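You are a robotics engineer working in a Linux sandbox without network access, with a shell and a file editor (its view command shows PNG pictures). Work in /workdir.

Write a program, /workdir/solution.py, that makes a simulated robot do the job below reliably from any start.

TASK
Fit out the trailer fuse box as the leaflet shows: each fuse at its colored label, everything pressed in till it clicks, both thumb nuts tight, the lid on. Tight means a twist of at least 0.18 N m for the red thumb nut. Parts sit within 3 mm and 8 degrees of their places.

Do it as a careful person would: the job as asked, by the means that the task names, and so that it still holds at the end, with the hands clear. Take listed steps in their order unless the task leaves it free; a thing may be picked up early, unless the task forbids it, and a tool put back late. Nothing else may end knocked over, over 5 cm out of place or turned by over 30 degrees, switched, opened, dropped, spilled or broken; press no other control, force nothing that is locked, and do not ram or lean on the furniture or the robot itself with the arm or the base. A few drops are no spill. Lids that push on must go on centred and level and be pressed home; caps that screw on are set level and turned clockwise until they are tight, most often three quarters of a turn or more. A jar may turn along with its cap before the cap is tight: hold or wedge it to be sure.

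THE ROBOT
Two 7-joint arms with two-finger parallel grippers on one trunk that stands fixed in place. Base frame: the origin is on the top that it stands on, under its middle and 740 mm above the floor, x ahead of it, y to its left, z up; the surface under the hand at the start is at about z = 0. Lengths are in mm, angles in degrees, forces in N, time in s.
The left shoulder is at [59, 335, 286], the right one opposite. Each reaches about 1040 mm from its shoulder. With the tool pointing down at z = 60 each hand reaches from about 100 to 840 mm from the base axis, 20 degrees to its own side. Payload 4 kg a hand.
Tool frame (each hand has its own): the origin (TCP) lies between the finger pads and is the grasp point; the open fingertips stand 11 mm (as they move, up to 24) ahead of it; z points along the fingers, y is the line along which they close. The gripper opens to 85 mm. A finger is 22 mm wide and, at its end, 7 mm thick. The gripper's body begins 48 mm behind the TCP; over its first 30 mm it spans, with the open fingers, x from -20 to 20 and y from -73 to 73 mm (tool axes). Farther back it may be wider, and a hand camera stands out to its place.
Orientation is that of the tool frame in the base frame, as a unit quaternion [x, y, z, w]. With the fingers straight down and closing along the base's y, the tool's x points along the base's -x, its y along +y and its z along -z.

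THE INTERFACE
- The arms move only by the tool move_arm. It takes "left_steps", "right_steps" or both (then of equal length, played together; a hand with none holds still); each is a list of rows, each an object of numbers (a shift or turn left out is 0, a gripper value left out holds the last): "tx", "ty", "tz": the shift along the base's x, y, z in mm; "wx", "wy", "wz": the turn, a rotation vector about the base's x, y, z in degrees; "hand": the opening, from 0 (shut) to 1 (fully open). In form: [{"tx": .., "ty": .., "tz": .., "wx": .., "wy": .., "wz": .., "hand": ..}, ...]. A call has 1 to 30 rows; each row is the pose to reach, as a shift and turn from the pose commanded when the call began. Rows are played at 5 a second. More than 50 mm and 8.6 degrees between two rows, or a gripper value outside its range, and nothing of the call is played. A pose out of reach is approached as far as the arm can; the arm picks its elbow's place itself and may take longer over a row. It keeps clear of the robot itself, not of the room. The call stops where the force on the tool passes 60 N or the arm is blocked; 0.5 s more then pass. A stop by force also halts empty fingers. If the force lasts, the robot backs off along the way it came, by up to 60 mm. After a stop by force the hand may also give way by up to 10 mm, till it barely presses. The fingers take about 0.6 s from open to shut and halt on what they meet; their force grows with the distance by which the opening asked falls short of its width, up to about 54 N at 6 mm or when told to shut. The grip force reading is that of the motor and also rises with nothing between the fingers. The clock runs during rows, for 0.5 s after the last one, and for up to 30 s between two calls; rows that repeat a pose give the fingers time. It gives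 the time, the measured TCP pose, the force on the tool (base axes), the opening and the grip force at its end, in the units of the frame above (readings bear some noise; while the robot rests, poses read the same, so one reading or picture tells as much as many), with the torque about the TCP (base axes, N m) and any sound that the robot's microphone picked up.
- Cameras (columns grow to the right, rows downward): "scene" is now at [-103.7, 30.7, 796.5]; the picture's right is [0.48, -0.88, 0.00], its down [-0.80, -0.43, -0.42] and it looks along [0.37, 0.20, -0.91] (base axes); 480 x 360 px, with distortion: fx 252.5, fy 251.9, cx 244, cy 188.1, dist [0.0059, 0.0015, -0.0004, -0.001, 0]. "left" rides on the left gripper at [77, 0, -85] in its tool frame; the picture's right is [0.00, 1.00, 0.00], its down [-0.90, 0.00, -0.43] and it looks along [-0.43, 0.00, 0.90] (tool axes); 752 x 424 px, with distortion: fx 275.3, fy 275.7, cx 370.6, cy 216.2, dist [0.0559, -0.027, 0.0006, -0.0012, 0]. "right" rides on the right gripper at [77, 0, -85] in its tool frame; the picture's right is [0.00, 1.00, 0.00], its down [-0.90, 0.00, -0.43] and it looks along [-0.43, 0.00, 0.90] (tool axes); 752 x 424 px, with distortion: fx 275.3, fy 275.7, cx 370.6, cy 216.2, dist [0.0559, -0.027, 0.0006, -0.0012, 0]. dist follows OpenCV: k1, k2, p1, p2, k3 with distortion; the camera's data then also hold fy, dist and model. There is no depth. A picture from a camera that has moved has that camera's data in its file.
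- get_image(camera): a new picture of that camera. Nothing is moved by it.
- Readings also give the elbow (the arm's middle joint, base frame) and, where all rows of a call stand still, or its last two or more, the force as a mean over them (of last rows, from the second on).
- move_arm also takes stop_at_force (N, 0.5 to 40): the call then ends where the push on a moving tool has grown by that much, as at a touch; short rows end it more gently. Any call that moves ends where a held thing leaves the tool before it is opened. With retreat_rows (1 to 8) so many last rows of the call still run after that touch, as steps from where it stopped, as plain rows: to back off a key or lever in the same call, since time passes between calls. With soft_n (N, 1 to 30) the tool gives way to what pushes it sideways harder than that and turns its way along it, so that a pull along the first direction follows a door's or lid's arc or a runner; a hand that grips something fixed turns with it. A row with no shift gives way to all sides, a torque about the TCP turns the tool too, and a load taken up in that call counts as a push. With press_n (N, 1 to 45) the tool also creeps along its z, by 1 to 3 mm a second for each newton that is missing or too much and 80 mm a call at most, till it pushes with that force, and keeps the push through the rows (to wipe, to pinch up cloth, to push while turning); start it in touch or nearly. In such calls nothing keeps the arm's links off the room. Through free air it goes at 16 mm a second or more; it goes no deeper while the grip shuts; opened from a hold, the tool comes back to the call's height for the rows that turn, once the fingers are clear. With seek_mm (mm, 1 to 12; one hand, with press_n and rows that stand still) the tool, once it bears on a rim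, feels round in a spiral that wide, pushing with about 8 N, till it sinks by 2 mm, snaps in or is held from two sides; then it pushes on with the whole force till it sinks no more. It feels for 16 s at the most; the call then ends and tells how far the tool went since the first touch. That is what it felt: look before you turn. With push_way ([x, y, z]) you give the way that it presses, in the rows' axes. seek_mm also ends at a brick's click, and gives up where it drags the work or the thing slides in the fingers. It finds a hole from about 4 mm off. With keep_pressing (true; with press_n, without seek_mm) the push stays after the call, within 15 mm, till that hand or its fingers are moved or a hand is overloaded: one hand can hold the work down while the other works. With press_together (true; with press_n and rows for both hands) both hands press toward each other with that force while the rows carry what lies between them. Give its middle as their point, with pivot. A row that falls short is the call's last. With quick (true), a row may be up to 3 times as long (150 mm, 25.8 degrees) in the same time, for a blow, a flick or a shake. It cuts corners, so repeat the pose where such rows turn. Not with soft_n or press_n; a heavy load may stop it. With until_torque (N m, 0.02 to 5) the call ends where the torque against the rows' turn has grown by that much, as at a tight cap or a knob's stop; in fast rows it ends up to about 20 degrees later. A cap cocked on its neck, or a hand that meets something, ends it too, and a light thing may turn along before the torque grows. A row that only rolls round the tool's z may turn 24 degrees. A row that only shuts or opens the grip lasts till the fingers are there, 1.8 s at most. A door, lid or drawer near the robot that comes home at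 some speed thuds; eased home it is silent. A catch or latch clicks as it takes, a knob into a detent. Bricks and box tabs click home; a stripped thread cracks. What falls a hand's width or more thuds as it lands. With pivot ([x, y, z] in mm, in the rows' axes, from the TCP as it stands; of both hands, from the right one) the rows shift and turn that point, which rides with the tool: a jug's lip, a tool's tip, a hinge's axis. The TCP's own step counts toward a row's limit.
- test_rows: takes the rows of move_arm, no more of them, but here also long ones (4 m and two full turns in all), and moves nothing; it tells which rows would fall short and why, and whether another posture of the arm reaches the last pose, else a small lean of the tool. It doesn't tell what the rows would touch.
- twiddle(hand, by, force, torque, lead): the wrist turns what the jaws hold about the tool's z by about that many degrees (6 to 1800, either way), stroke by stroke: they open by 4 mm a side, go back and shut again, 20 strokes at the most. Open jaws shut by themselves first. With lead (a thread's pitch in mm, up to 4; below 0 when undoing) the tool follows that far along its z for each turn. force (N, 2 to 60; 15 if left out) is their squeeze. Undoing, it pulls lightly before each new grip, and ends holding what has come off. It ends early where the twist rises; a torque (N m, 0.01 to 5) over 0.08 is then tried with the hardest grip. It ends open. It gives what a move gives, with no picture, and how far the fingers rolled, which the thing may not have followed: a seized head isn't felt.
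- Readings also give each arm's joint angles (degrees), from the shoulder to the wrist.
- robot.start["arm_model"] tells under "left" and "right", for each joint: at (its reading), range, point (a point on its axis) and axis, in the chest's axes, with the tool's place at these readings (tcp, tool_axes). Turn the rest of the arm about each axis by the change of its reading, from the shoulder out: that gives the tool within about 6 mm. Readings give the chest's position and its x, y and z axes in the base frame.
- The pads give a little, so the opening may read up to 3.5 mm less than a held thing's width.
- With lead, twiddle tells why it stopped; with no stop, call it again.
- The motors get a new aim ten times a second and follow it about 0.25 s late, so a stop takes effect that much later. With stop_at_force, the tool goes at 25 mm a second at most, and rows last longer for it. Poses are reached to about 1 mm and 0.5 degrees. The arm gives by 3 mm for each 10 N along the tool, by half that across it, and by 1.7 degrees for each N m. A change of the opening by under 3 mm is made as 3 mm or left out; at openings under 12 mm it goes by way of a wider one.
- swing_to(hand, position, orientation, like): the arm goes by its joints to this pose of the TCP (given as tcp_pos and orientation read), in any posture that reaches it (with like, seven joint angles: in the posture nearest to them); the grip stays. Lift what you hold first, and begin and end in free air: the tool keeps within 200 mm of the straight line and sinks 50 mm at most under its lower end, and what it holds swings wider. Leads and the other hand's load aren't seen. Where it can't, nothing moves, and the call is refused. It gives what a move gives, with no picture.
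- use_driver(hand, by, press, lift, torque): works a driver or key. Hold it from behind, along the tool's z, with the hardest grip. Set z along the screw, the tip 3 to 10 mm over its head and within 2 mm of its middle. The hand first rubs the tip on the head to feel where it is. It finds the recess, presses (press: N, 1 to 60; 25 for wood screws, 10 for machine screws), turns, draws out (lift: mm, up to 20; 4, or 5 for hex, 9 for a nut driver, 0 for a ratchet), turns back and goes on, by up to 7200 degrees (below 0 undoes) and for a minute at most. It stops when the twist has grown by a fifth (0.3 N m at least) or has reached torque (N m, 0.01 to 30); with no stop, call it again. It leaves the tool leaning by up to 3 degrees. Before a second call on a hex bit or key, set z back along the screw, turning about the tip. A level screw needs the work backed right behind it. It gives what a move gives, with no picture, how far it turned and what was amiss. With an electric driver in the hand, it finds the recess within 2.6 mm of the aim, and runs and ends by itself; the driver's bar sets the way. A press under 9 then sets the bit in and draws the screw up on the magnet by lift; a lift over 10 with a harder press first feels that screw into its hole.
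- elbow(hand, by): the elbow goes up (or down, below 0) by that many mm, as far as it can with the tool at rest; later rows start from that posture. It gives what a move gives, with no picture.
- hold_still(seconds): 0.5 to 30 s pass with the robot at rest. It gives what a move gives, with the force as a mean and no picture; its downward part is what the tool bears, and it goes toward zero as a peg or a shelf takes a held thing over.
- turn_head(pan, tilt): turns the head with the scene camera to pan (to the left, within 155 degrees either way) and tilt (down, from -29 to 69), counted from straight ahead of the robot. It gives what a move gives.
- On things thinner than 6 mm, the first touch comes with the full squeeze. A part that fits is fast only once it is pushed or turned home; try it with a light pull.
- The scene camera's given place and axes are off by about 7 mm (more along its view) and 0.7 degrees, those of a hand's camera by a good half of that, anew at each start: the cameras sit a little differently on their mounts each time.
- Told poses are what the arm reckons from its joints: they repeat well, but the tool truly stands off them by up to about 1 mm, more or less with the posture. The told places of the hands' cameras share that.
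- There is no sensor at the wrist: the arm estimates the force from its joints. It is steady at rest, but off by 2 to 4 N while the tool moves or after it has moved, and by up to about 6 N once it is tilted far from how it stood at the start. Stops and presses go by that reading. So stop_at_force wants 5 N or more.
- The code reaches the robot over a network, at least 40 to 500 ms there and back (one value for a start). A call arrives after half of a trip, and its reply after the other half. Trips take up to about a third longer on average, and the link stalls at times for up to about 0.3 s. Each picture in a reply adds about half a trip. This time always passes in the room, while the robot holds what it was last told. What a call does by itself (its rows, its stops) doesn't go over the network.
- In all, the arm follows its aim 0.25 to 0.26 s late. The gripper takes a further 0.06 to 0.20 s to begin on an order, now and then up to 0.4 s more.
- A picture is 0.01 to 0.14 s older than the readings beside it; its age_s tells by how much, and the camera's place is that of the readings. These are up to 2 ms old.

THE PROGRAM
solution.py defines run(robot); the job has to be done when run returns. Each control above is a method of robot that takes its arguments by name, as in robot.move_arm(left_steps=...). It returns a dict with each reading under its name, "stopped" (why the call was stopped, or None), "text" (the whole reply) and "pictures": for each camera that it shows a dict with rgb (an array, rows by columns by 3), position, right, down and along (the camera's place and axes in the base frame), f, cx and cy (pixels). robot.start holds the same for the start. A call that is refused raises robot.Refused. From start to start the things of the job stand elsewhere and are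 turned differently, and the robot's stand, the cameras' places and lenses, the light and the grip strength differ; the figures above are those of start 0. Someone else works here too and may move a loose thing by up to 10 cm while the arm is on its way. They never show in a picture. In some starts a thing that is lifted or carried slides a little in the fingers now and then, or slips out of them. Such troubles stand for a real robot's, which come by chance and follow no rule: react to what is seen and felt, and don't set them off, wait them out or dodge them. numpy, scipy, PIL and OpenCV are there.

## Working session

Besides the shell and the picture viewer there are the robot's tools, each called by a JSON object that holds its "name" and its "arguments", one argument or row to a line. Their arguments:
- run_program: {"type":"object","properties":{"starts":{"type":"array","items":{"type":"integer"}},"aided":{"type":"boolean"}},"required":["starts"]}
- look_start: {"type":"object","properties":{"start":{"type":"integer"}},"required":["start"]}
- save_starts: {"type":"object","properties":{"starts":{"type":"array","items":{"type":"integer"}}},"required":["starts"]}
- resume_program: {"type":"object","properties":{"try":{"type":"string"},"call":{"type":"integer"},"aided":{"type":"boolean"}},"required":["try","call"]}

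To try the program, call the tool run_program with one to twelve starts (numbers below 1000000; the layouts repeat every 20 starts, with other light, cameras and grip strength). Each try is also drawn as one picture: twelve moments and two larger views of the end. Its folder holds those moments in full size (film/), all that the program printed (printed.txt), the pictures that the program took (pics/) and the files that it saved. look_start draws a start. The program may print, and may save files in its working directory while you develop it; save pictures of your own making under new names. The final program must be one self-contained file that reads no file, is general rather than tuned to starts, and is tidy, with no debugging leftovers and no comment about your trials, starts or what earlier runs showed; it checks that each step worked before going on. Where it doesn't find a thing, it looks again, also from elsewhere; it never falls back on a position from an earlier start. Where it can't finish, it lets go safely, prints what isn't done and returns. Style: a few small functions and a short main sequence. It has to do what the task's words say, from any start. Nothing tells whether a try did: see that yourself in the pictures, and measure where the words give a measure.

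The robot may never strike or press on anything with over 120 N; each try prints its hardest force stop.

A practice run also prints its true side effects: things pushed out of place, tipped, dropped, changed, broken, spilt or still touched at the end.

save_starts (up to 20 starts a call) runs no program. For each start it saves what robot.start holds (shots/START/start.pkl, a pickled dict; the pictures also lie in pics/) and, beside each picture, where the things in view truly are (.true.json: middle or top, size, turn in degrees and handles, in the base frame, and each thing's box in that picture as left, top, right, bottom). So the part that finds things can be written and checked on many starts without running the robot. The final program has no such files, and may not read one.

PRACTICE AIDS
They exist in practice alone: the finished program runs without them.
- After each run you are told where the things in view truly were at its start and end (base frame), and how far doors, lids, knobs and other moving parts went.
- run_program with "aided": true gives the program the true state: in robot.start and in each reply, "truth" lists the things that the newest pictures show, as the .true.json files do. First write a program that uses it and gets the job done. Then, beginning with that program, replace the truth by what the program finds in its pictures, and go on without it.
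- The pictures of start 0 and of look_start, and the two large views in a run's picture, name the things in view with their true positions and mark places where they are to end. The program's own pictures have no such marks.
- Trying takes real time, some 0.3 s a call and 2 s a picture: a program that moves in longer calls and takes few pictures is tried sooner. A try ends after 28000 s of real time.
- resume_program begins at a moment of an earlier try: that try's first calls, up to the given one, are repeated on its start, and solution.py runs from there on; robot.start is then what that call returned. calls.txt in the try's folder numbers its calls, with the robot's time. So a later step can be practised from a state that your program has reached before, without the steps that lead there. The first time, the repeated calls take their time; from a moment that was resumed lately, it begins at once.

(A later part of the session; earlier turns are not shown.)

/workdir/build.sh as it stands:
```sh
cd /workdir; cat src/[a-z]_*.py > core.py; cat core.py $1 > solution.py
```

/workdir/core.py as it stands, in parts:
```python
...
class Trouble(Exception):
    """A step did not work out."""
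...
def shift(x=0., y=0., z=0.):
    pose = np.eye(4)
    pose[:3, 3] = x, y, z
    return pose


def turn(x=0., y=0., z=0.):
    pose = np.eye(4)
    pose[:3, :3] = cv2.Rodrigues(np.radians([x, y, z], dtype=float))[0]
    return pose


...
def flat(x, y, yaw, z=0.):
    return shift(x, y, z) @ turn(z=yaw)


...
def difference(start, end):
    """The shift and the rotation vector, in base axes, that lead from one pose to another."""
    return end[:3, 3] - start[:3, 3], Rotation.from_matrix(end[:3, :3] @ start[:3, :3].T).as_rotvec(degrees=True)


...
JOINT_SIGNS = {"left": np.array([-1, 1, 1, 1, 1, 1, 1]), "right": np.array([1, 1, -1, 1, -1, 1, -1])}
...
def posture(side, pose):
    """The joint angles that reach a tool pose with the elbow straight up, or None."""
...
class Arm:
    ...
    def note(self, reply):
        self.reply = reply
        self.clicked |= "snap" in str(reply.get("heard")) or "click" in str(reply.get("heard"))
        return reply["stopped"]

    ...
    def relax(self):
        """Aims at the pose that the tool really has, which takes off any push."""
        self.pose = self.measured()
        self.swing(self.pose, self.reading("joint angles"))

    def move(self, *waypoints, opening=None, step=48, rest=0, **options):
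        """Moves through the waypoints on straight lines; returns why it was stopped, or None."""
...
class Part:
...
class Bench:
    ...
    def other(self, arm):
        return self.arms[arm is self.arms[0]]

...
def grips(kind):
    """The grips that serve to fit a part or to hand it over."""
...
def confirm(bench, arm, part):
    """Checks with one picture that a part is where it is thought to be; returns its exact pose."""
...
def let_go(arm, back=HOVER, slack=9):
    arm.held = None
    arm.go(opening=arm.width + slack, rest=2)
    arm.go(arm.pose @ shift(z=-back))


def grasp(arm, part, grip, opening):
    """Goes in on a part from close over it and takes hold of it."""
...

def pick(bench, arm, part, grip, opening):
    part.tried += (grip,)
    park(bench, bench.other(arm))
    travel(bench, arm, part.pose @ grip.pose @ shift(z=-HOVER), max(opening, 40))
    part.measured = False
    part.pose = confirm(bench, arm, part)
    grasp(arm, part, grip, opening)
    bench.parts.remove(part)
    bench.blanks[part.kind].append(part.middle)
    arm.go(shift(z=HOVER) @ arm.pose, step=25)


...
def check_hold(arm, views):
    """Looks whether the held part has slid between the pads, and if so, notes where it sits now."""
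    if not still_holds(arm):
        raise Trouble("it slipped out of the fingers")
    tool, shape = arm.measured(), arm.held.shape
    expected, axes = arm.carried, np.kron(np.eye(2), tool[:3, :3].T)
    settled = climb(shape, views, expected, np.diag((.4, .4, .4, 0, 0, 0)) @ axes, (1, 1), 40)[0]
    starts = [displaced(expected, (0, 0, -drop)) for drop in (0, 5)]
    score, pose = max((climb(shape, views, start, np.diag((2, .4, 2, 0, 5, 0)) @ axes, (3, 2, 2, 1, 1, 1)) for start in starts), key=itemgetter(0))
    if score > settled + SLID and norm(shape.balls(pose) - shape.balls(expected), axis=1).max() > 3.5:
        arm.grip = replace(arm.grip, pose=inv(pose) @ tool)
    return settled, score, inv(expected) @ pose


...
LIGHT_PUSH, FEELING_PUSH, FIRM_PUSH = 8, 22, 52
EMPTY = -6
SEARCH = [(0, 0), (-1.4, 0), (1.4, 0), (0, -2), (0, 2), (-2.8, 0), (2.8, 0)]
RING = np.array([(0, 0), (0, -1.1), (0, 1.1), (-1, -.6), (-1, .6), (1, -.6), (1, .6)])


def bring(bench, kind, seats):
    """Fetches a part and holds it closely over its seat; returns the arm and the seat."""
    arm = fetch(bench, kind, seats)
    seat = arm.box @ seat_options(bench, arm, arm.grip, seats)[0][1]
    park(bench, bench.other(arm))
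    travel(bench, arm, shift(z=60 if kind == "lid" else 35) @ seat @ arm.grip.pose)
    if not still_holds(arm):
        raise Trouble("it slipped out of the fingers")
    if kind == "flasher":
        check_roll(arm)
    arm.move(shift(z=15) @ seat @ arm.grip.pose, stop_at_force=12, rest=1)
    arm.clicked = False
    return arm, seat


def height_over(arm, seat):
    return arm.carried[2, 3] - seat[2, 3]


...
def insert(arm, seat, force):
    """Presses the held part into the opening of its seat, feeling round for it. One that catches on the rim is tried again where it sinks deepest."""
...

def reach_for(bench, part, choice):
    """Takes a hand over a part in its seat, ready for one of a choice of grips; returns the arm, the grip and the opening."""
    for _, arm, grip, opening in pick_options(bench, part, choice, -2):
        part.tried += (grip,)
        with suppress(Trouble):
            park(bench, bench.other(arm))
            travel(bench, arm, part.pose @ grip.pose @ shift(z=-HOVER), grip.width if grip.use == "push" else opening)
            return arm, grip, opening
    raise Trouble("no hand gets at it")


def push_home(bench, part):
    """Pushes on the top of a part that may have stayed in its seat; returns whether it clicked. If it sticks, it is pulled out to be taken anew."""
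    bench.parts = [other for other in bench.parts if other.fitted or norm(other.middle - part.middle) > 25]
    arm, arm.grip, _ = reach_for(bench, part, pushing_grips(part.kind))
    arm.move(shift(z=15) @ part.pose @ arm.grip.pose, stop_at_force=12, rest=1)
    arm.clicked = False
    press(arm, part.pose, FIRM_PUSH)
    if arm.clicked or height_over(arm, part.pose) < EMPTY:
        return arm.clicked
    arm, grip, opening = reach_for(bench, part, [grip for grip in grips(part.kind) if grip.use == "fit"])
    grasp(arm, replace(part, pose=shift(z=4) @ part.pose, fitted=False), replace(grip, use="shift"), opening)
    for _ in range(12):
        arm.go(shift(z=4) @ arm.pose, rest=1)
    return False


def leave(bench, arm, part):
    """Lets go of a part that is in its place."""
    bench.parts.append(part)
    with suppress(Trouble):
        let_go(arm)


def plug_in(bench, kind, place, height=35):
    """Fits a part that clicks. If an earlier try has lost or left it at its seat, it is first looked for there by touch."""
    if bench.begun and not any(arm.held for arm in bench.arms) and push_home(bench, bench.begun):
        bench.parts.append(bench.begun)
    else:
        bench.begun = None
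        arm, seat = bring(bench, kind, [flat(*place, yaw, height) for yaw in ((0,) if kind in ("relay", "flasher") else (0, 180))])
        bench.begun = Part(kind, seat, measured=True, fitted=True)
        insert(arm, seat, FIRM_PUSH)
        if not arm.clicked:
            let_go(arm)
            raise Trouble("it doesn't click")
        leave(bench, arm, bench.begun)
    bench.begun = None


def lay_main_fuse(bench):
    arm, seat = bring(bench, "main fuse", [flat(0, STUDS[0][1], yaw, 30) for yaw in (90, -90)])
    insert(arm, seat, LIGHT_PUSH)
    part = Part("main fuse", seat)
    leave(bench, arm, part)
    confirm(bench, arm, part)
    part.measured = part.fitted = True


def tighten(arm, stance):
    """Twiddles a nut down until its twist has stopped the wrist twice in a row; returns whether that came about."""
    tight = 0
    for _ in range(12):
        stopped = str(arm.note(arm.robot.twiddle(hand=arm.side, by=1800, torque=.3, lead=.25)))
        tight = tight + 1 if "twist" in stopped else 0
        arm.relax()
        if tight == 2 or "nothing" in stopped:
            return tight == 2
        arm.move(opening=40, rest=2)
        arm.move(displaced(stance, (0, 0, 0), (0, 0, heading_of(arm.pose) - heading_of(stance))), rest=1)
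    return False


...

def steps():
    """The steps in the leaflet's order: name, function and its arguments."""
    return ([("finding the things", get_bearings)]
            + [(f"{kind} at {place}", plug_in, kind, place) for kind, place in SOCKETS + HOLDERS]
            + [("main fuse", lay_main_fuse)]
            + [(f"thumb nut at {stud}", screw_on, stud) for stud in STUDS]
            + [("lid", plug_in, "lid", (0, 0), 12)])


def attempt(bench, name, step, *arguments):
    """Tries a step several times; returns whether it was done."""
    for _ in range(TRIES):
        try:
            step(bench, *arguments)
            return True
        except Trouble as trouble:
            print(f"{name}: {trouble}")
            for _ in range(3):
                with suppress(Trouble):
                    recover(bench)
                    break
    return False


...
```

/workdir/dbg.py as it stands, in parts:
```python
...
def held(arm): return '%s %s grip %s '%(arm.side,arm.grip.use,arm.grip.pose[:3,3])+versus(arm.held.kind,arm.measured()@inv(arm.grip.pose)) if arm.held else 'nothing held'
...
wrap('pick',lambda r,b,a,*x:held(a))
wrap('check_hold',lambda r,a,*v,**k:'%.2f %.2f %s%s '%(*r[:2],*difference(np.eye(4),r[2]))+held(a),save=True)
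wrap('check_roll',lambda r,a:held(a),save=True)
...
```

```bash
cd /workdir; mkdir -p old/src5; cp src/* old/src5/; python3 - <<'E'
import re
p='src/f_handle.py'; s=open(p).read()
s=s.replace('''def pick(bench, arm, part, grip, opening):
    part.tried += (grip,)
''','''def pick(bench, arm, part, grip, opening):
    """Lifts a part. After a miss it has just been examined anew, so the last check, from where it may be hidden, is left out."""
    part.tried += (grip,)
''')
s=s.replace('''    part.pose = confirm(bench, arm, part)
    grasp(''','''    if len(part.tried) % 2:
        part.pose = confirm(bench, arm, part)
    grasp(''')
s=s.replace('''    return settled, score, inv(expected) @ pose
''','')
open(p,'w').write(s)
p='src/g_job.py'; s=open(p).read()
a=s.index('def tighten'); b=s.index('def steps')
s=s[:a]+'''def tighten(arm, seat):
    """Twiddles a nut down, in strokes that keep the wrist off its limits; returns whether its twist has stopped the wrist twice in a row."""
    stance, tight = seat @ grips("nut")[0].pose, 0
    stance = stance @ turn(z=-(posture(arm.side, stance) * JOINT_SIGNS[arm.side])[6])
    for stroke in [60] + [170] * 24:
        stopped = str(arm.note(arm.robot.twiddle(hand=arm.side, by=stroke, torque=NUT_TORQUE, lead=.25)))
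        tight = tight + 1 if "twist" in stopped else 0
        arm.relax()
        if tight == 2 or "nothing" in stopped:
            break
        arm.move(opening=48, rest=2)
        arm.move(stance, stance @ turn(z=-85), rest=1)
    return tight == 2


def screw_on(bench, stud):
    """Sets a nut on a stud and tightens it. If an earlier try has lost or left one there, the fingers first feel for that."""
    if left_behind(bench):
        arm, grip, _ = reach_for(bench, bench.begun, grips("nut"))
        seat, bench.begun = bench.begun.pose, None
        arm.move(seat @ grip.pose, stop_at_force=12, rest=1)
    else:
        arm, seat = bring(bench, "nut", [flat(*stud, yaw, 39.3) for yaw in range(0, 360, 45)])
        insert(arm, seat, LIGHT_PUSH)
        if height_over(arm, seat) > 1.2:
            arm.move(rest=2, press_n=LIGHT_PUSH, seek_mm=4)
            arm.relax()
    if not tighten(arm, seat):
        raise Trouble("it didn't get tight")
    leave(bench, arm, Part("nut", shift(z=-7.3) @ seat, measured=True, fitted=True))


'''+s[b:]
s=s.replace('''EMPTY = -6
''','''EMPTY = -6
NUT_TORQUE = .3
''')
s=s.replace('''def bring(bench, kind, seats):
    """Fetches a part and holds it closely over its seat; returns the arm and the seat."""
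''','''def bring(bench, kind, seats):
    """Fetches a part and holds it closely over its seat; returns the arm and the seat."""
    bench.begun = None
''')
s=s.replace('''    arm.clicked = False
    return arm, seat
''','''    arm.clicked, bench.begun = False, Part(kind, seat, measured=True, fitted=True)
    return arm, seat
''')
s=s.replace('''def reach_for(bench, part, choice):
    """Takes a hand over a part in its seat, ready for one of a choice of grips; returns the arm, the grip and the opening."""
''','''def left_behind(bench):
    """Whether an earlier try may have lost or left its part at the seat."""
    return bench.begun and not any(arm.held for arm in bench.arms)


def reach_for(bench, part, choice):
    """Takes a hand over a part in its seat, ready for one of a choice of grips; returns the arm, the grip and the opening."""
    bench.parts = [other for other in bench.parts if other.fitted or norm(other.middle - part.middle) > 25]
''')
s=s.replace('''    bench.parts = [other for other in bench.parts if other.fitted or norm(other.middle - part.middle) > 25]
    arm, arm.grip, _''','''    arm, arm.grip, _''')
a=s.index('    if bench.begun and not any(arm.held for arm in bench.arms) and push_home'); b=s.index('def lay_main_fuse')
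s=s[:a]+'''    if left_behind(bench) and push_home(bench, bench.begun):
        bench.parts.append(bench.begun)
        return
    arm, seat = bring(bench, kind, [flat(*place, yaw, height) for yaw in ((0,) if kind in ("relay", "flasher") else (0, 180))])
    insert(arm, seat, FIRM_PUSH)
    if not arm.clicked:
        let_go(arm)
        raise Trouble("it doesn't click")
    leave(bench, arm, bench.begun)


'''+s[b:]
s=s.replace('''    """Tries a step several times; returns whether it was done."""
''','''    """Tries a step several times; returns whether it was done."""
    bench.begun = None
''')
open(p,'w').write(s)
p='dbg.py'; s=open(p).read()
s=s.replace("""lambda r,a,*v,**k:'%.2f %.2f %s%s '%(*r[:2],*difference(np.eye(4),r[2]))+held(a),save=True)""","""lambda r,a,*v,**k:held(a),save=True)""")
open(p,'w').write(s)
E
diff old/src5/g_job.py src/g_job.py | head -120; cat cfg.py; sh build.sh "dbg.py cfg.py"; python3 -m pyflakes core.py 2>&1 | head
```

```text
7a8
> NUT_TORQUE = .3
13a15
>     bench.begun = None
23c25
<     arm.clicked = False
---
>     arm.clicked, bench.begun = False, Part(kind, seat, measured=True, fitted=True)
69a72,76
> def left_behind(bench):
>     """Whether an earlier try may have lost or left its part at the seat."""
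>     return bench.begun and not any(arm.held for arm in bench.arms)
> 
> 
71a79
>     bench.parts = [other for other in bench.parts if other.fitted or norm(other.middle - part.middle) > 25]
83d90
<     bench.parts = [other for other in bench.parts if other.fitted or norm(other.middle - part.middle) > 25]
106c113
<     if bench.begun and not any(arm.held for arm in bench.arms) and push_home(bench, bench.begun):
---
>     if left_behind(bench) and push_home(bench, bench.begun):
108,117c115,121
<     else:
<         bench.begun = None
<         arm, seat = bring(bench, kind, [flat(*place, yaw, height) for yaw in ((0,) if kind in ("relay", "flasher") else (0, 180))])
<         bench.begun = Part(kind, seat, measured=True, fitted=True)
<         insert(arm, seat, FIRM_PUSH)
<         if not arm.clicked:
<             let_go(arm)
<             raise Trouble("it doesn't click")
<         leave(bench, arm, bench.begun)
<     bench.begun = None
---
>         return
>     arm, seat = bring(bench, kind, [flat(*place, yaw, height) for yaw in ((0,) if kind in ("relay", "flasher") else (0, 180))])
>     insert(arm, seat, FIRM_PUSH)
>     if not arm.clicked:
>         let_go(arm)
>         raise Trouble("it doesn't click")
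>     leave(bench, arm, bench.begun)
129,133c133,138
< def tighten(arm, stance):
<     """Twiddles a nut down until its twist has stopped the wrist twice in a row; returns whether that came about."""
<     tight = 0
<     for _ in range(12):
<         stopped = str(arm.note(arm.robot.twiddle(hand=arm.side, by=1800, torque=.3, lead=.25)))
---
> def tighten(arm, seat):
>     """Twiddles a nut down, in strokes that keep the wrist off its limits; returns whether its twist has stopped the wrist twice in a row."""
>     stance, tight = seat @ grips("nut")[0].pose, 0
>     stance = stance @ turn(z=-(posture(arm.side, stance) * JOINT_SIGNS[arm.side])[6])
>     for stroke in [60] + [170] * 24:
>         stopped = str(arm.note(arm.robot.twiddle(hand=arm.side, by=stroke, torque=NUT_TORQUE, lead=.25)))
137,140c142,145
<             return tight == 2
<         arm.move(opening=40, rest=2)
<         arm.move(displaced(stance, (0, 0, 0), (0, 0, heading_of(arm.pose) - heading_of(stance))), rest=1)
<     return False
---
>             break
>         arm.move(opening=48, rest=2)
>         arm.move(stance, stance @ turn(z=-85), rest=1)
>     return tight == 2
144,149c149,160
<     arm, seat = bring(bench, "nut", [flat(*stud, yaw, 39.3) for yaw in range(0, 360, 45)])
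<     insert(arm, seat, LIGHT_PUSH)
<     if height_over(arm, seat) > 1.2:
<         arm.move(rest=2, press_n=LIGHT_PUSH, seek_mm=4)
<         arm.relax()
<     if not tighten(arm, seat @ grips("nut")[0].pose):
---
>     """Sets a nut on a stud and tightens it. If an earlier try has lost or left one there, the fingers first feel for that."""
>     if left_behind(bench):
>         arm, grip, _ = reach_for(bench, bench.begun, grips("nut"))
>         seat, bench.begun = bench.begun.pose, None
>         arm.move(seat @ grip.pose, stop_at_force=12, rest=1)
>     else:
>         arm, seat = bring(bench, "nut", [flat(*stud, yaw, 39.3) for yaw in range(0, 360, 45)])
>         insert(arm, seat, LIGHT_PUSH)
>         if height_over(arm, seat) > 1.2:
>             arm.move(rest=2, press_n=LIGHT_PUSH, seek_mm=4)
>             arm.relax()
>     if not tighten(arm, seat):
164a176
>     bench.begun = None
TRIES=5; MAXFAIL=2
python3.13: No module named pyflakes
```

{"name": "run_program", "arguments": {
  "starts": [37,20,21,22,25,26,27,28,29,30],
  "aided": true
}}

```text
start 37: the program ran to its end; ended at 2421 s after 1071 calls; force stops 0; side effects: none; picture: runs/041_start37/film.png
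truly, at the start (base frame, mm): main fuse middle [317.0, -21.0, 29.0], turned 1.0 degrees; green blade fuse middle [371.0, -126.0, 27.0], turned -89.0 degrees; yellow blade fuse middle [472.0, -66.0, 19.0], turned -89.0 degrees; circuit breaker middle [417.0, -171.0, 32.0], turned -89.0 degrees; orange blade fuse middle [370.0, 12.0, 27.0], turned -89.0 degrees; blue blade fuse middle [415.0, -33.0, 27.0], turned -89.0 degrees; red blade fuse middle [370.0, -34.0, 27.0], turned -89.0 degrees; orange blade fuse middle [412.0, 137.0, 9.0], turned -66.0 degrees; yellow blade fuse middle [371.0, -80.0, 27.0], turned -89.0 degrees; green blade fuse middle [416.0, -125.0, 27.0], turned -89.0 degrees; circuit breaker middle [372.0, -172.0, 32.0], turned -89.0 degrees; plug-in relay middle [295.0, 133.0, 18.0], turned 96.0 degrees; turn signal flasher middle [294.0, -244.0, 14.0], turned -68.0 degrees; plug-in relay middle [463.0, 129.0, 14.0], turned -8.0 degrees; plug-in relay middle [366.0, 72.0, 15.0], turned -112.0 degrees; red thumb nut middle [318.0, -111.0, 32.0], turned -89.0 degrees
truly, at the end (base frame, mm): main fuse middle [351.0, 121.0, 36.0], turned 90.0 degrees; green blade fuse middle [344.0, 351.0, 40.0], turned 90.0 degrees; yellow blade fuse middle [303.0, 271.0, 40.0], turned -90.0 degrees; circuit breaker middle [303.0, 190.0, 45.0], turned -90.0 degrees; orange blade fuse middle [344.0, 230.0, 40.0], turned -90.0 degrees; blue blade fuse middle [344.0, 190.0, 40.0], turned -90.0 degrees; red blade fuse middle [303.0, 350.0, 40.0], turned 90.0 degrees; orange blade fuse middle [303.0, 310.0, 40.0], turned 90.0 degrees; green blade fuse middle [303.0, 230.0, 40.0], turned -90.0 degrees; circuit breaker middle [344.0, 270.0, 45.0], turned -90.0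 degrees; plug-in relay middle [395.0, 193.0, 43.0], turned -90.0 degrees; turn signal flasher middle [396.0, 296.0, 45.0], turned -90.0 degrees; plug-in relay middle [396.0, 245.0, 43.0], turned -90.0 degrees; plug-in relay middle [396.0, 348.0, 43.0], turned -90.0 degrees; red thumb nut middle [381.0, 120.0, 41.0], turned -153.0 degrees; red thumb nut middle [319.0, 120.0, 41.0], turned -112.0 degrees
orange at (-47, 40): it isn't where it should be
orange at (-47, 40): the fingers met something on their way
orange at (-47, 40): it isn't where it should be

start 20: the program ran to its end; ended at 2542 s after 1182 calls; force stops 0; side effects: none; picture: runs/041_start20/film.png
truly, at the start (base frame, mm): main fuse middle [207.0, -10.0, 29.0], turned 0.0 degrees; green blade fuse middle [260.0, -116.0, 27.0], turned -90.0 degrees; yellow blade fuse middle [305.0, -70.0, 27.0], turned -90.0 degrees; circuit breaker middle [305.0, -162.0, 32.0], turned -90.0 degrees; orange blade fuse middle [347.0, 69.0, 5.0], turned 92.0 degrees; blue blade fuse middle [410.0, -9.0, 5.0], turned 178.0 degrees; red blade fuse middle [260.0, -24.0, 27.0], turned -90.0 degrees; orange blade fuse middle [305.0, 22.0, 27.0], turned -90.0 degrees; yellow blade fuse middle [260.0, -70.0, 27.0], turned -90.0 degrees; green blade fuse middle [305.0, -116.0, 27.0], turned -90.0 degrees; circuit breaker middle [260.0, -162.0, 32.0], turned -90.0 degrees; plug-in relay middle [385.0, -240.0, 14.0], turned -127.0 degrees; turn signal flasher middle [423.0, -130.0, 14.0], turned -4.0 degrees; plug-in relay middle [417.0, -69.0, 14.0], turned -15.0 degrees; plug-in relay middle [398.0, 166.0, 14.0], turned -31.0 degrees; red thumb nut middle [207.0, -100.0, 32.0], turned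 -90.0 degrees
truly, at the end (base frame, mm): main fuse middle [250.0, 121.0, 36.0], turned -90.0 degrees; green blade fuse middle [244.0, 350.0, 40.0], turned -90.0 degrees; yellow blade fuse middle [203.0, 270.0, 40.0], turned -90.0 degrees; circuit breaker middle [203.0, 190.0, 45.0], turned -90.0 degrees; orange blade fuse middle [203.0, 310.0, 40.0], turned 90.0 degrees; blue blade fuse middle [244.0, 190.0, 40.0], turned 90.0 degrees; red blade fuse middle [203.0, 350.0, 40.0], turned -90.0 degrees; orange blade fuse middle [244.0, 230.0, 40.0], turned -90.0 degrees; yellow blade fuse middle [244.0, 310.0, 40.0], turned -90.0 degrees; green blade fuse middle [203.0, 230.0, 40.0], turned -90.0 degrees; circuit breaker middle [244.0, 270.0, 45.0], turned -90.0 degrees; plug-in relay middle [296.0, 349.0, 43.0], turned -90.0 degrees; turn signal flasher middle [296.0, 296.0, 45.0], turned -91.0 degrees; plug-in relay middle [296.0, 244.0, 43.0], turned -90.0 degrees; plug-in relay middle [296.0, 192.0, 43.0], turned -90.0 degrees; red thumb nut middle [281.0, 120.0, 41.0], turned -103.0 degrees
flasher at (47, 26): it doesn't click
relay at (47, -78): it isn't where it should be
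blue at (-6, -80): stopped (right hand): the held thing left the tool; the commanded pose is now the measured one

start 21: the program ran to its end; ended at 2408 s after 1262 calls; force stops 0; side effects: none; picture: runs/041_start21/film.png
truly, at the start (base frame, mm): main fuse middle [207.0, -10.0, 29.0], turned 0.0 degrees; green blade fuse middle [260.0, -116.0, 27.0], turned -90.0 degrees; yellow blade fuse middle [305.0, -70.0, 27.0], turned -90.0 degrees; circuit breaker middle [305.0, -162.0, 32.0], turned -90.0 degrees; orange blade fuse middle [252.0, 117.0, 9.0], turned 0.0 degrees; blue blade fuse middle [305.0, -24.0, 27.0], turned -90.0 degrees; red blade fuse middle [260.0, -24.0, 27.0], turned -90.0 degrees; orange blade fuse middle [392.0, 140.0, 5.0], turned 152.0 degrees; yellow blade fuse middle [260.0, -70.0, 27.0], turned -90.0 degrees; green blade fuse middle [305.0, -116.0, 27.0], turned -90.0 degrees; circuit breaker middle [260.0, -162.0, 32.0], turned -90.0 degrees; plug-in relay middle [320.0, -240.0, 14.0], turned 127.0 degrees; turn signal flasher middle [151.0, -185.0, 14.0], turned -76.0 degrees; plug-in relay middle [129.0, 74.0, 14.0], turned -33.0 degrees; plug-in relay middle [302.0, 87.0, 18.0], turned 87.0 degrees; red thumb nut middle [207.0, -100.0, 32.0], turned -90.0 degrees
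truly, at the end (base frame, mm): main fuse middle [251.0, 120.0, 36.0], turned -89.0 degrees; green blade fuse middle [244.0, 350.0, 40.0], turned -90.0 degrees; yellow blade fuse middle [203.0, 270.0, 40.0], turned -90.0 degrees; circuit breaker middle [203.0, 190.0, 45.0], turned -90.0 degrees; orange blade fuse middle [244.0, 230.0, 40.0], turned 90.0 degrees; blue blade fuse middle [244.0, 190.0, 40.0], turned -90.0 degrees; red blade fuse middle [203.0, 350.0, 40.0], turned -90.0 degrees; orange blade fuse middle [203.0, 310.0, 40.0], turned 90.0 degrees; yellow blade fuse middle [244.0, 310.0, 40.0], turned -90.0 degrees; green blade fuse middle [203.0, 230.0, 40.0], turned -90.0 degrees; circuit breaker middle [244.0, 270.0, 45.0], turned -90.0 degrees; plug-in relay middle [296.0, 192.0, 43.0], turned -90.0 degrees; turn signal flasher middle [296.0, 296.0, 45.0], turned -90.0 degrees; plug-in relay middle [296.0, 348.0, 43.0], turned -90.0 degrees; plug-in relay middle [296.0, 244.0, 43.0], turned -90.0 degrees; red thumb nut middle [281.0, 120.0, 41.0], turned -102.0 degrees
orange at (-47, 40): the fingers didn't get hold of it

start 22: the program ran to its end; ended at 1938 s after 1002 calls; force stops 0; side effects: none; picture: runs/041_start22/film.png
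truly, at the start (base frame, mm): main fuse middle [307.0, -10.0, 29.0], turned 0.0 degrees; green blade fuse middle [360.0, -116.0, 27.0], turned -90.0 degrees; yellow blade fuse middle [405.0, -70.0, 27.0], turned -90.0 degrees; circuit breaker middle [405.0, -162.0, 32.0], turned -90.0 degrees; orange blade fuse middle [360.0, 22.0, 27.0], turned -90.0 degrees; blue blade fuse middle [614.0, -24.0, 5.0], turned 122.0 degrees; red blade fuse middle [360.0, -24.0, 27.0], turned -90.0 degrees; orange blade fuse middle [485.0, 188.0, 5.0], turned -98.0 degrees; yellow blade fuse middle [360.0, -70.0, 27.0], turned -90.0 degrees; green blade fuse middle [405.0, -116.0, 27.0], turned -90.0 degrees; circuit breaker middle [360.0, -162.0, 32.0], turned -90.0 degrees; plug-in relay middle [543.0, 2.0, 14.0], turned 127.0 degrees; turn signal flasher middle [251.0, -86.0, 14.0], turned -69.0 degrees; plug-in relay middle [356.0, 97.0, 18.0], turned 88.0 degrees; plug-in relay middle [340.0, -222.0, 14.0], turned -52.0 degrees; red thumb nut middle [307.0, -100.0, 32.0], turned -90.0 degrees
truly, at the end (base frame, mm): main fuse middle [350.0, 120.0, 36.0], turned 90.0 degrees; green blade fuse middle [344.0, 350.0, 41.0], turned -90.0 degrees; yellow blade fuse middle [303.0, 270.0, 40.0], turned 90.0 degrees; circuit breaker middle [303.0, 190.0, 45.0], turned -90.0 degrees; orange blade fuse middle [344.0, 230.0, 40.0], turned -90.0 degrees; blue blade fuse middle [344.0, 190.0, 40.0], turned 90.0 degrees; red blade fuse middle [303.0, 350.0, 40.0], turned -90.0 degrees; orange blade fuse middle [303.0, 310.0, 41.0], turned 90.0 degrees; yellow blade fuse middle [344.0, 310.0, 40.0], turned 90.0 degrees; green blade fuse middle [303.0, 230.0, 40.0], turned 90.0 degrees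; circuit breaker middle [344.0, 270.0, 45.0], turned -90.0 degrees; plug-in relay middle [396.0, 244.0, 43.0], turned -90.0 degrees; turn signal flasher middle [396.0, 296.0, 45.0], turned -89.0 degrees; plug-in relay middle [396.0, 348.0, 43.0], turned -90.0 degrees; plug-in relay middle [396.0, 192.0, 43.0], turned -90.0 degrees; red thumb nut middle [381.0, 120.0, 41.0], turned -102.0 degrees

start 25: the program ran to its end; ended at 2309 s after 1140 calls; force stops 0; side effects: none; picture: runs/041_start25/film.png
truly, at the start (base frame, mm): main fuse middle [307.0, -60.0, 29.0], turned 0.0 degrees; green blade fuse middle [360.0, -166.0, 27.0], turned -90.0 degrees; yellow blade fuse middle [405.0, -120.0, 27.0], turned -90.0 degrees; circuit breaker middle [405.0, -212.0, 32.0], turned -90.0 degrees; orange blade fuse middle [364.0, 92.0, 12.0], turned -74.0 degrees; blue blade fuse middle [463.0, -27.0, 21.0], turned 97.0 degrees; red blade fuse middle [360.0, -74.0, 27.0], turned -90.0 degrees; orange blade fuse middle [434.0, 45.0, 9.0], turned -163.0 degrees; yellow blade fuse middle [360.0, -120.0, 27.0], turned -90.0 degrees; green blade fuse middle [610.0, -138.0, 5.0], turned 154.0 degrees; circuit breaker middle [360.0, -212.0, 32.0], turned -90.0 degrees; plug-in relay middle [443.0, -276.0, 14.0], turned 22.0 degrees; turn signal flasher middle [237.0, -155.0, 14.0], turned 62.0 degrees; plug-in relay middle [467.0, 215.0, 14.0], turned -61.0 degrees; plug-in relay middle [444.0, 126.0, 17.0], turned 0.0 degrees; red thumb nut middle [307.0, -150.0, 32.0], turned -90.0 degrees
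truly, at the end (base frame, mm): main fuse middle [351.0, 69.0, 36.0], turned 90.0 degrees; green blade fuse middle [344.0, 300.0, 40.0], turned 90.0 degrees; yellow blade fuse middle [303.0, 220.0, 40.0], turned -90.0 degrees; circuit breaker middle [303.0, 140.0, 45.0], turned -90.0 degrees; orange blade fuse middle [303.0, 260.0, 40.0], turned 90.0 degrees; blue blade fuse middle [344.0, 140.0, 40.0], turned 90.0 degrees; red blade fuse middle [303.0, 300.0, 40.0], turned -90.0 degrees; orange blade fuse middle [344.0, 180.0, 40.0], turned 90.0 degrees; yellow blade fuse middle [344.0, 260.0, 40.0], turned 90.0 degrees; green blade fuse middle [303.0, 180.0, 40.0], turned 90.0 degrees; circuit breaker middle [344.0, 220.0, 45.0], turned -90.0 degrees; plug-in relay middle [395.0, 142.0, 43.0], turned -90.0 degrees; turn signal flasher middle [396.0, 246.0, 45.0], turned -90.0 degrees; plug-in relay middle [396.0, 298.0, 43.0], turned -90.0 degrees; plug-in relay middle [396.0, 194.0, 43.0], turned -90.0 degrees; red thumb nut middle [319.0, 70.0, 41.0], turned -168.0 degrees
flasher at (47, 26): stopped in row 2 (left hand): the held thing left the tool; the commanded pose is now the measured one
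yellow at (-6, 40): it doesn't click
thumb nut at (31, -150): it isn't where it should be

start 26: the program ran to its end; ended at 2376 s after 1074 calls; force stops 0; side effects: none; picture: runs/041_start26/film.png
truly, at the start (base frame, mm): main fuse middle [307.0, -10.0, 29.0], turned 0.0 degrees; green blade fuse middle [360.0, -116.0, 27.0], turned -90.0 degrees; yellow blade fuse middle [405.0, -70.0, 27.0], turned -90.0 degrees; circuit breaker middle [405.0, -162.0, 32.0], turned -90.0 degrees; orange blade fuse middle [367.0, 70.0, 5.0], turned -2.0 degrees; blue blade fuse middle [582.0, 21.0, 5.0], turned -52.0 degrees; red blade fuse middle [360.0, -24.0, 27.0], turned -90.0 degrees; orange blade fuse middle [489.0, 82.0, 5.0], turned -26.0 degrees; yellow blade fuse middle [360.0, -70.0, 27.0], turned -90.0 degrees; green blade fuse middle [405.0, -116.0, 27.0], turned -90.0 degrees; circuit breaker middle [360.0, -162.0, 32.0], turned -90.0 degrees; plug-in relay middle [240.0, 71.0, 14.0], turned 56.0 degrees; turn signal flasher middle [549.0, -63.0, 14.0], turned 145.0 degrees; plug-in relay middle [469.0, 265.0, 14.0], turned -177.0 degrees; plug-in relay middle [382.0, -242.0, 14.0], turned 89.0 degrees; red thumb nut middle [307.0, -100.0, 32.0], turned -90.0 degrees
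truly, at the end (base frame, mm): main fuse middle [351.0, 121.0, 36.0], turned -90.0 degrees; green blade fuse middle [344.0, 350.0, 40.0], turned 90.0 degrees; yellow blade fuse middle [303.0, 270.0, 40.0], turned -90.0 degrees; circuit breaker middle [303.0, 190.0, 45.0], turned -90.0 degrees; orange blade fuse middle [303.0, 310.0, 40.0], turned -90.0 degrees; blue blade fuse middle [344.0, 190.0, 40.0], turned 90.0 degrees; red blade fuse middle [303.0, 350.0, 40.0], turned -90.0 degrees; orange blade fuse middle [344.0, 230.0, 40.0], turned 90.0 degrees; yellow blade fuse middle [344.0, 310.0, 40.0], turned -90.0 degrees; green blade fuse middle [303.0, 230.0, 40.0], turned -90.0 degrees; circuit breaker middle [344.0, 270.0, 45.0], turned -90.0 degrees; plug-in relay middle [396.0, 244.0, 44.0], turned -90.0 degrees; turn signal flasher middle [396.0, 296.0, 45.0], turned -90.0 degrees; plug-in relay middle [396.0, 348.0, 43.0], turned -90.0 degrees; plug-in relay middle [396.0, 192.0, 43.0], turned -90.0 degrees; red thumb nut middle [381.0, 120.0, 41.0], turned -115.0 degrees
relay at (47, -26): it isn't where it should be

start 27: the program ran to its end; ended at 2451 s after 1341 calls; force stops 0; side effects: none; picture: runs/041_start27/film.png
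truly, at the start (base frame, mm): main fuse middle [307.0, -10.0, 29.0], turned 0.0 degrees; green blade fuse middle [360.0, -116.0, 27.0], turned -90.0 degrees; yellow blade fuse middle [405.0, -70.0, 27.0], turned -90.0 degrees; circuit breaker middle [405.0, -162.0, 32.0], turned -90.0 degrees; orange blade fuse middle [392.0, 79.0, 7.0], turned -93.0 degrees; blue blade fuse middle [405.0, -24.0, 27.0], turned -90.0 degrees; red blade fuse middle [360.0, -24.0, 27.0], turned -90.0 degrees; orange blade fuse middle [488.0, 80.0, 5.0], turned -107.0 degrees; yellow blade fuse middle [360.0, -70.0, 27.0], turned -90.0 degrees; green blade fuse middle [405.0, -116.0, 27.0], turned -90.0 degrees; circuit breaker middle [360.0, -162.0, 32.0], turned -90.0 degrees; plug-in relay middle [311.0, -216.0, 14.0], turned 13.0 degrees; turn signal flasher middle [541.0, -92.0, 14.0], turned -12.0 degrees; plug-in relay middle [351.0, 140.0, 18.0], turned -51.0 degrees; plug-in relay middle [247.0, -82.0, 14.0], turned 6.0 degrees; red thumb nut middle [307.0, -100.0, 32.0], turned -90.0 degrees
truly, at the end (base frame, mm): main fuse middle [349.0, 119.0, 36.0], turned 90.0 degrees; green blade fuse middle [344.0, 350.0, 40.0], turned -90.0 degrees; yellow blade fuse middle [303.0, 270.0, 40.0], turned 90.0 degrees; circuit breaker middle [303.0, 190.0, 45.0], turned -90.0 degrees; orange blade fuse middle [344.0, 230.0, 40.0], turned 90.0 degrees; blue blade fuse middle [344.0, 190.0, 40.0], turned -90.0 degrees; red blade fuse middle [303.0, 351.0, 40.0], turned -90.0 degrees; orange blade fuse middle [303.0, 310.0, 40.0], turned 90.0 degrees; yellow blade fuse middle [344.0, 310.0, 40.0], turned -90.0 degrees; green blade fuse middle [303.0, 230.0, 40.0], turned -90.0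 degrees; circuit breaker middle [344.0, 270.0, 45.0], turned -90.0 degrees; plug-in relay middle [396.0, 348.0, 43.0], turned -90.0 degrees; turn signal flasher middle [396.0, 296.0, 45.0], turned -90.0 degrees; plug-in relay middle [396.0, 193.0, 43.0], turned -90.0 degrees; plug-in relay middle [396.0, 244.0, 43.0], turned -90.0 degrees; red thumb nut middle [381.0, 120.0, 41.0], turned -94.0 degrees
flasher at (47, 26): it doesn't click
relay at (47, -78): it isn't where it should be

start 28: the program ran to its end; ended at 2310 s after 1165 calls; force stops 0; side effects: none; picture: runs/041_start28/film.png
truly, at the start (base frame, mm): main fuse middle [212.0, -395.0, 29.0], turned 17.0 degrees; green blade fuse middle [293.0, -481.0, 27.0], turned -73.0 degrees; yellow blade fuse middle [370.0, -393.0, 19.0], turned -73.0 degrees; circuit breaker middle [350.0, -511.0, 32.0], turned -73.0 degrees; orange blade fuse middle [341.0, -235.0, 5.0], turned 88.0 degrees; blue blade fuse middle [523.0, -359.0, 5.0], turned 131.0 degrees; red blade fuse middle [266.0, -393.0, 27.0], turned -73.0 degrees; orange blade fuse middle [500.0, -226.0, 5.0], turned 64.0 degrees; yellow blade fuse middle [280.0, -437.0, 27.0], turned -73.0 degrees; green blade fuse middle [336.0, -467.0, 27.0], turned -73.0 degrees; circuit breaker middle [307.0, -525.0, 32.0], turned -73.0 degrees; plug-in relay middle [447.0, -449.0, 14.0], turned -148.0 degrees; turn signal flasher middle [421.0, -571.0, 15.0], turned -117.0 degrees; plug-in relay middle [468.0, -217.0, 14.0], turned -34.0 degrees; plug-in relay middle [452.0, -82.0, 14.0], turned -153.0 degrees; red thumb nut middle [238.0, -481.0, 32.0], turned -73.0 degrees
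truly, at the end (base frame, mm): main fuse middle [351.0, -180.0, 36.0], turned 90.0 degrees; green blade fuse middle [344.0, 50.0, 40.0], turned 90.0 degrees; yellow blade fuse middle [303.0, -30.0, 40.0], turned 90.0 degrees; circuit breaker middle [303.0, -110.0, 45.0], turned 90.0 degrees; orange blade fuse middle [303.0, 10.0, 40.0], turned 90.0 degrees; blue blade fuse middle [344.0, -110.0, 40.0], turned 90.0 degrees; red blade fuse middle [303.0, 50.0, 40.0], turned -90.0 degrees; orange blade fuse middle [344.0, -70.0, 40.0], turned 90.0 degrees; green blade fuse middle [303.0, -70.0, 40.0], turned 90.0 degrees; circuit breaker middle [344.0, -30.0, 45.0], turned 90.0 degrees; plug-in relay middle [396.0, -108.0, 43.0], turned -90.0 degrees; turn signal flasher middle [396.0, -4.0, 45.0], turned -91.0 degrees; plug-in relay middle [396.0, -56.0, 43.0], turned -90.0 degrees; plug-in relay middle [396.0, 48.0, 43.0], turned -90.0 degrees; red thumb nut middle [319.0, -180.0, 41.0], turned 101.0 degrees; red thumb nut middle [381.0, -180.0, 41.0], turned -40.0 degrees
relay at (47, 78): stopped (right hand): the held thing left the tool; the commanded pose is now the measured one
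orange at (-47, 40): it isn't where it should be

start 29: the program ran to its end; ended at 2600 s after 1160 calls; force stops 0; side effects: none; picture: runs/041_start29/film.png
truly, at the start (base frame, mm): main fuse middle [307.0, -410.0, 29.0], turned 0.0 degrees; green blade fuse middle [360.0, -516.0, 27.0], turned -90.0 degrees; yellow blade fuse middle [405.0, -470.0, 27.0], turned -90.0 degrees; circuit breaker middle [405.0, -562.0, 32.0], turned -90.0 degrees; orange blade fuse middle [360.0, -378.0, 27.0], turned -90.0 degrees; blue blade fuse middle [538.0, -392.0, 5.0], turned 174.0 degrees; red blade fuse middle [360.0, -424.0, 27.0], turned -90.0 degrees; orange blade fuse middle [410.0, -328.0, 6.0], turned -144.0 degrees; yellow blade fuse middle [360.0, -470.0, 27.0], turned -90.0 degrees; green blade fuse middle [459.0, -492.0, 19.0], turned 90.0 degrees; circuit breaker middle [360.0, -562.0, 32.0], turned -90.0 degrees; plug-in relay middle [246.0, -598.0, 14.0], turned 146.0 degrees; turn signal flasher middle [212.0, -432.0, 14.0], turned 7.0 degrees; plug-in relay middle [230.0, -156.0, 14.0], turned -109.0 degrees; plug-in relay middle [318.0, -658.0, 14.0], turned -139.0 degrees; red thumb nut middle [307.0, -500.0, 32.0], turned -90.0 degrees
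truly, at the end (base frame, mm): main fuse middle [350.0, -280.0, 36.0], turned -90.0 degrees; green blade fuse middle [344.0, -49.0, 40.0], turned 90.0 degrees; yellow blade fuse middle [303.0, -130.0, 40.0], turned 90.0 degrees; circuit breaker middle [303.0, -210.0, 45.0], turned 90.0 degrees; orange blade fuse middle [344.0, -170.0, 40.0], turned -90.0 degrees; blue blade fuse middle [344.0, -210.0, 40.0], turned 90.0 degrees; red blade fuse middle [303.0, -50.0, 40.0], turned -90.0 degrees; orange blade fuse middle [303.0, -90.0, 40.0], turned 90.0 degrees; green blade fuse middle [303.0, -170.0, 40.0], turned -90.0 degrees; circuit breaker middle [344.0, -130.0, 45.0], turned 90.0 degrees; plug-in relay middle [396.0, -156.0, 43.0], turned -90.0 degrees; turn signal flasher middle [396.0, -104.0, 45.0], turned -90.0 degrees; plug-in relay middle [396.0, -208.0, 43.0], turned -90.0 degrees; plug-in relay middle [396.0, -52.0, 43.0], turned -90.0 degrees; red thumb nut middle [381.0, -280.0, 41.0], turned -64.0 degrees; red thumb nut middle [319.0, -280.0, 41.0], turned -64.0 degrees
relay at (47, -26): stopped (right hand): the held thing left the tool; the commanded pose is now the measured one

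start 30: the program ran to its end; ended at 2055 s after 1140 calls; force stops 0; side effects: none; picture: runs/041_start30/film.png
truly, at the start (base frame, mm): main fuse middle [316.0, -89.0, 29.0], turned 0.0 degrees; green blade fuse middle [369.0, -195.0, 27.0], turned -90.0 degrees; yellow blade fuse middle [470.0, -170.0, 19.0], turned 90.0 degrees; circuit breaker middle [414.0, -241.0, 32.0], turned -90.0 degrees; orange blade fuse middle [369.0, -57.0, 27.0], turned -90.0 degrees; blue blade fuse middle [414.0, -103.0, 27.0], turned -90.0 degrees; red blade fuse middle [369.0, -103.0, 27.0], turned -90.0 degrees; orange blade fuse middle [414.0, -57.0, 27.0], turned -90.0 degrees; yellow blade fuse middle [369.0, -149.0, 27.0], turned -90.0 degrees; green blade fuse middle [414.0, -195.0, 27.0], turned -90.0 degrees; circuit breaker middle [369.0, -241.0, 32.0], turned -90.0 degrees; plug-in relay middle [252.0, 20.0, 16.0], turned -90.0 degrees; turn signal flasher middle [166.0, -70.0, 14.0], turned -151.0 degrees; plug-in relay middle [385.0, 68.0, 18.0], turned 0.0 degrees; plug-in relay middle [176.0, -148.0, 14.0], turned -111.0 degrees; red thumb nut middle [316.0, -179.0, 32.0], turned -90.0 degrees
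truly, at the end (base frame, mm): main fuse middle [300.0, 70.0, 36.0], turned -90.0 degrees; green blade fuse middle [294.0, 300.0, 40.0], turned -90.0 degrees; yellow blade fuse middle [253.0, 220.0, 40.0], turned 90.0 degrees; circuit breaker middle [253.0, 140.0, 45.0], turned -90.0 degrees; orange blade fuse middle [294.0, 180.0, 40.0], turned -90.0 degrees; blue blade fuse middle [294.0, 140.0, 40.0], turned -90.0 degrees; red blade fuse middle [253.0, 300.0, 40.0], turned -90.0 degrees; orange blade fuse middle [253.0, 260.0, 40.0], turned -90.0 degrees; yellow blade fuse middle [294.0, 260.0, 40.0], turned -90.0 degrees; green blade fuse middle [253.0, 180.0, 40.0], turned -90.0 degrees; circuit breaker middle [294.0, 220.0, 45.0], turned -90.0 degrees; plug-in relay middle [346.0, 298.0, 43.0], turned -90.0 degrees; turn signal flasher middle [346.0, 246.0, 45.0], turned -90.0 degrees; plug-in relay middle [346.0, 194.0, 43.0], turned -90.0 degrees; plug-in relay middle [346.0, 142.0, 43.0], turned -90.0 degrees; red thumb nut middle [331.0, 70.0, 41.0], turned -102.0 degrees
relay at (47, 78): it doesn't click
```

```bash
cd /workdir; mkdir -p old/src6; cp src/* old/src6/; W=130 ./ev 041 | grep -v "press #\|False \[\|True \[" ; grep -c "tighten True" runs/041*/log.txt | tr '\n' ' '; grep -h "twidd" runs/041*/log.txt | wc -l; for r in runs/041*; do awk '/^STEP 17/{p=1} p' $r/log.txt | grep "< press" | cut -c1-90; done; ls runs/041_start37/film
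```

```text
== 041_start20 END call 1182 clock 2541.5 cpu 162
1 flasher > push_home 
3 relay ! pick it isn't where it should be
8 blue ! set_down stopped (right hand): the held thing left the tool
== 041_start21 END call 1262 clock 2407.5 cpu 144
10 orange ! pick the fingers didn't get hold of it
== 041_start22 END call 1002 clock 1938.3 cpu 136
== 041_start25 END call 1140 clock 2308.6 cpu 162
5 yellow > push_home 
15 thumb ! pick it isn't where it should be
== 041_start26 END call 1074 clock 2376.2 cpu 151
2 relay ! pick it isn't where it should be
== 041_start27 END call 1341 clock 2451.1 cpu 157
1 flasher > push_home 
3 relay ! pick it isn't where it should be
== 041_start28 END call 1165 clock 2309.9 cpu 162
10 orange ! pick it isn't where it should be
== 041_start29 END call 1160 clock 2600.1 cpu 145
== 041_start30 END call 1140 clock 2055.3 cpu 105
0 relay > push_home 
== 041_start37 END call 1071 clock 2421.0 cpu 155
10 orange ! pick it isn't where it should be
10 orange ! pick the fingers met something on their way
10 orange ! pick it isn't where it should be
runs/041_start20/log.txt:2 runs/041_start21/log.txt:2 runs/041_start22/log.txt:2 runs/041_start25/log.txt:2 runs/041_start26/log.txt:2 runs/041_start27/log.txt:2 runs/041_start28/log.txt:2 runs/041_start29/log.txt:2 runs/041_start30/log.txt:2 runs/041_start37/log.txt:2 300
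 < press #1178 n16 True [-0.5 -1.9  2.1] F [-3.9 -4.9 27.7] 
 < press #1258 n16 True [0.1 0.5 2.1] F [ 2.3  1.5 28.5] 
 < press #998 n18 True [ 0.3 -0.6  2.2] F [-1.3 -0.8 29.5] 
 < press #1136 n18 True [0.1 0.2 1.9] F [-1.3  0.  30.6] 
 < press #1070 n15 True [0.2 0.2 1.9] F [-0.7  1.6 19.7] 
 < press #1337 n17 True [1.7 0.6 1.9] F [ 4.5  4.3 24.9] 
 < press #1161 n23 True [-0.2 -0.4  2.2] F [ 0.4 -0.4 36.1] 
 < press #1156 n18 True [-0.1 -0.1  1.9] F [-1.2 -0.2 21.2] 
 < press #1136 n16 True [0.4 0.6 2.2] F [ 0.9  3.6 22.5] 
 < press #1067 n16 True [-0.1 -1.   1.9] F [-3.3 -6.  25.3] 
00_0s.png
01_63s.png
02_136s.png
03_225s.png
04_367s.png
05_566s.png
06_870s.png
07_1134s.png
08_1406s.png
09_1647s.png
10_2028s.png
11_2421s.png
```

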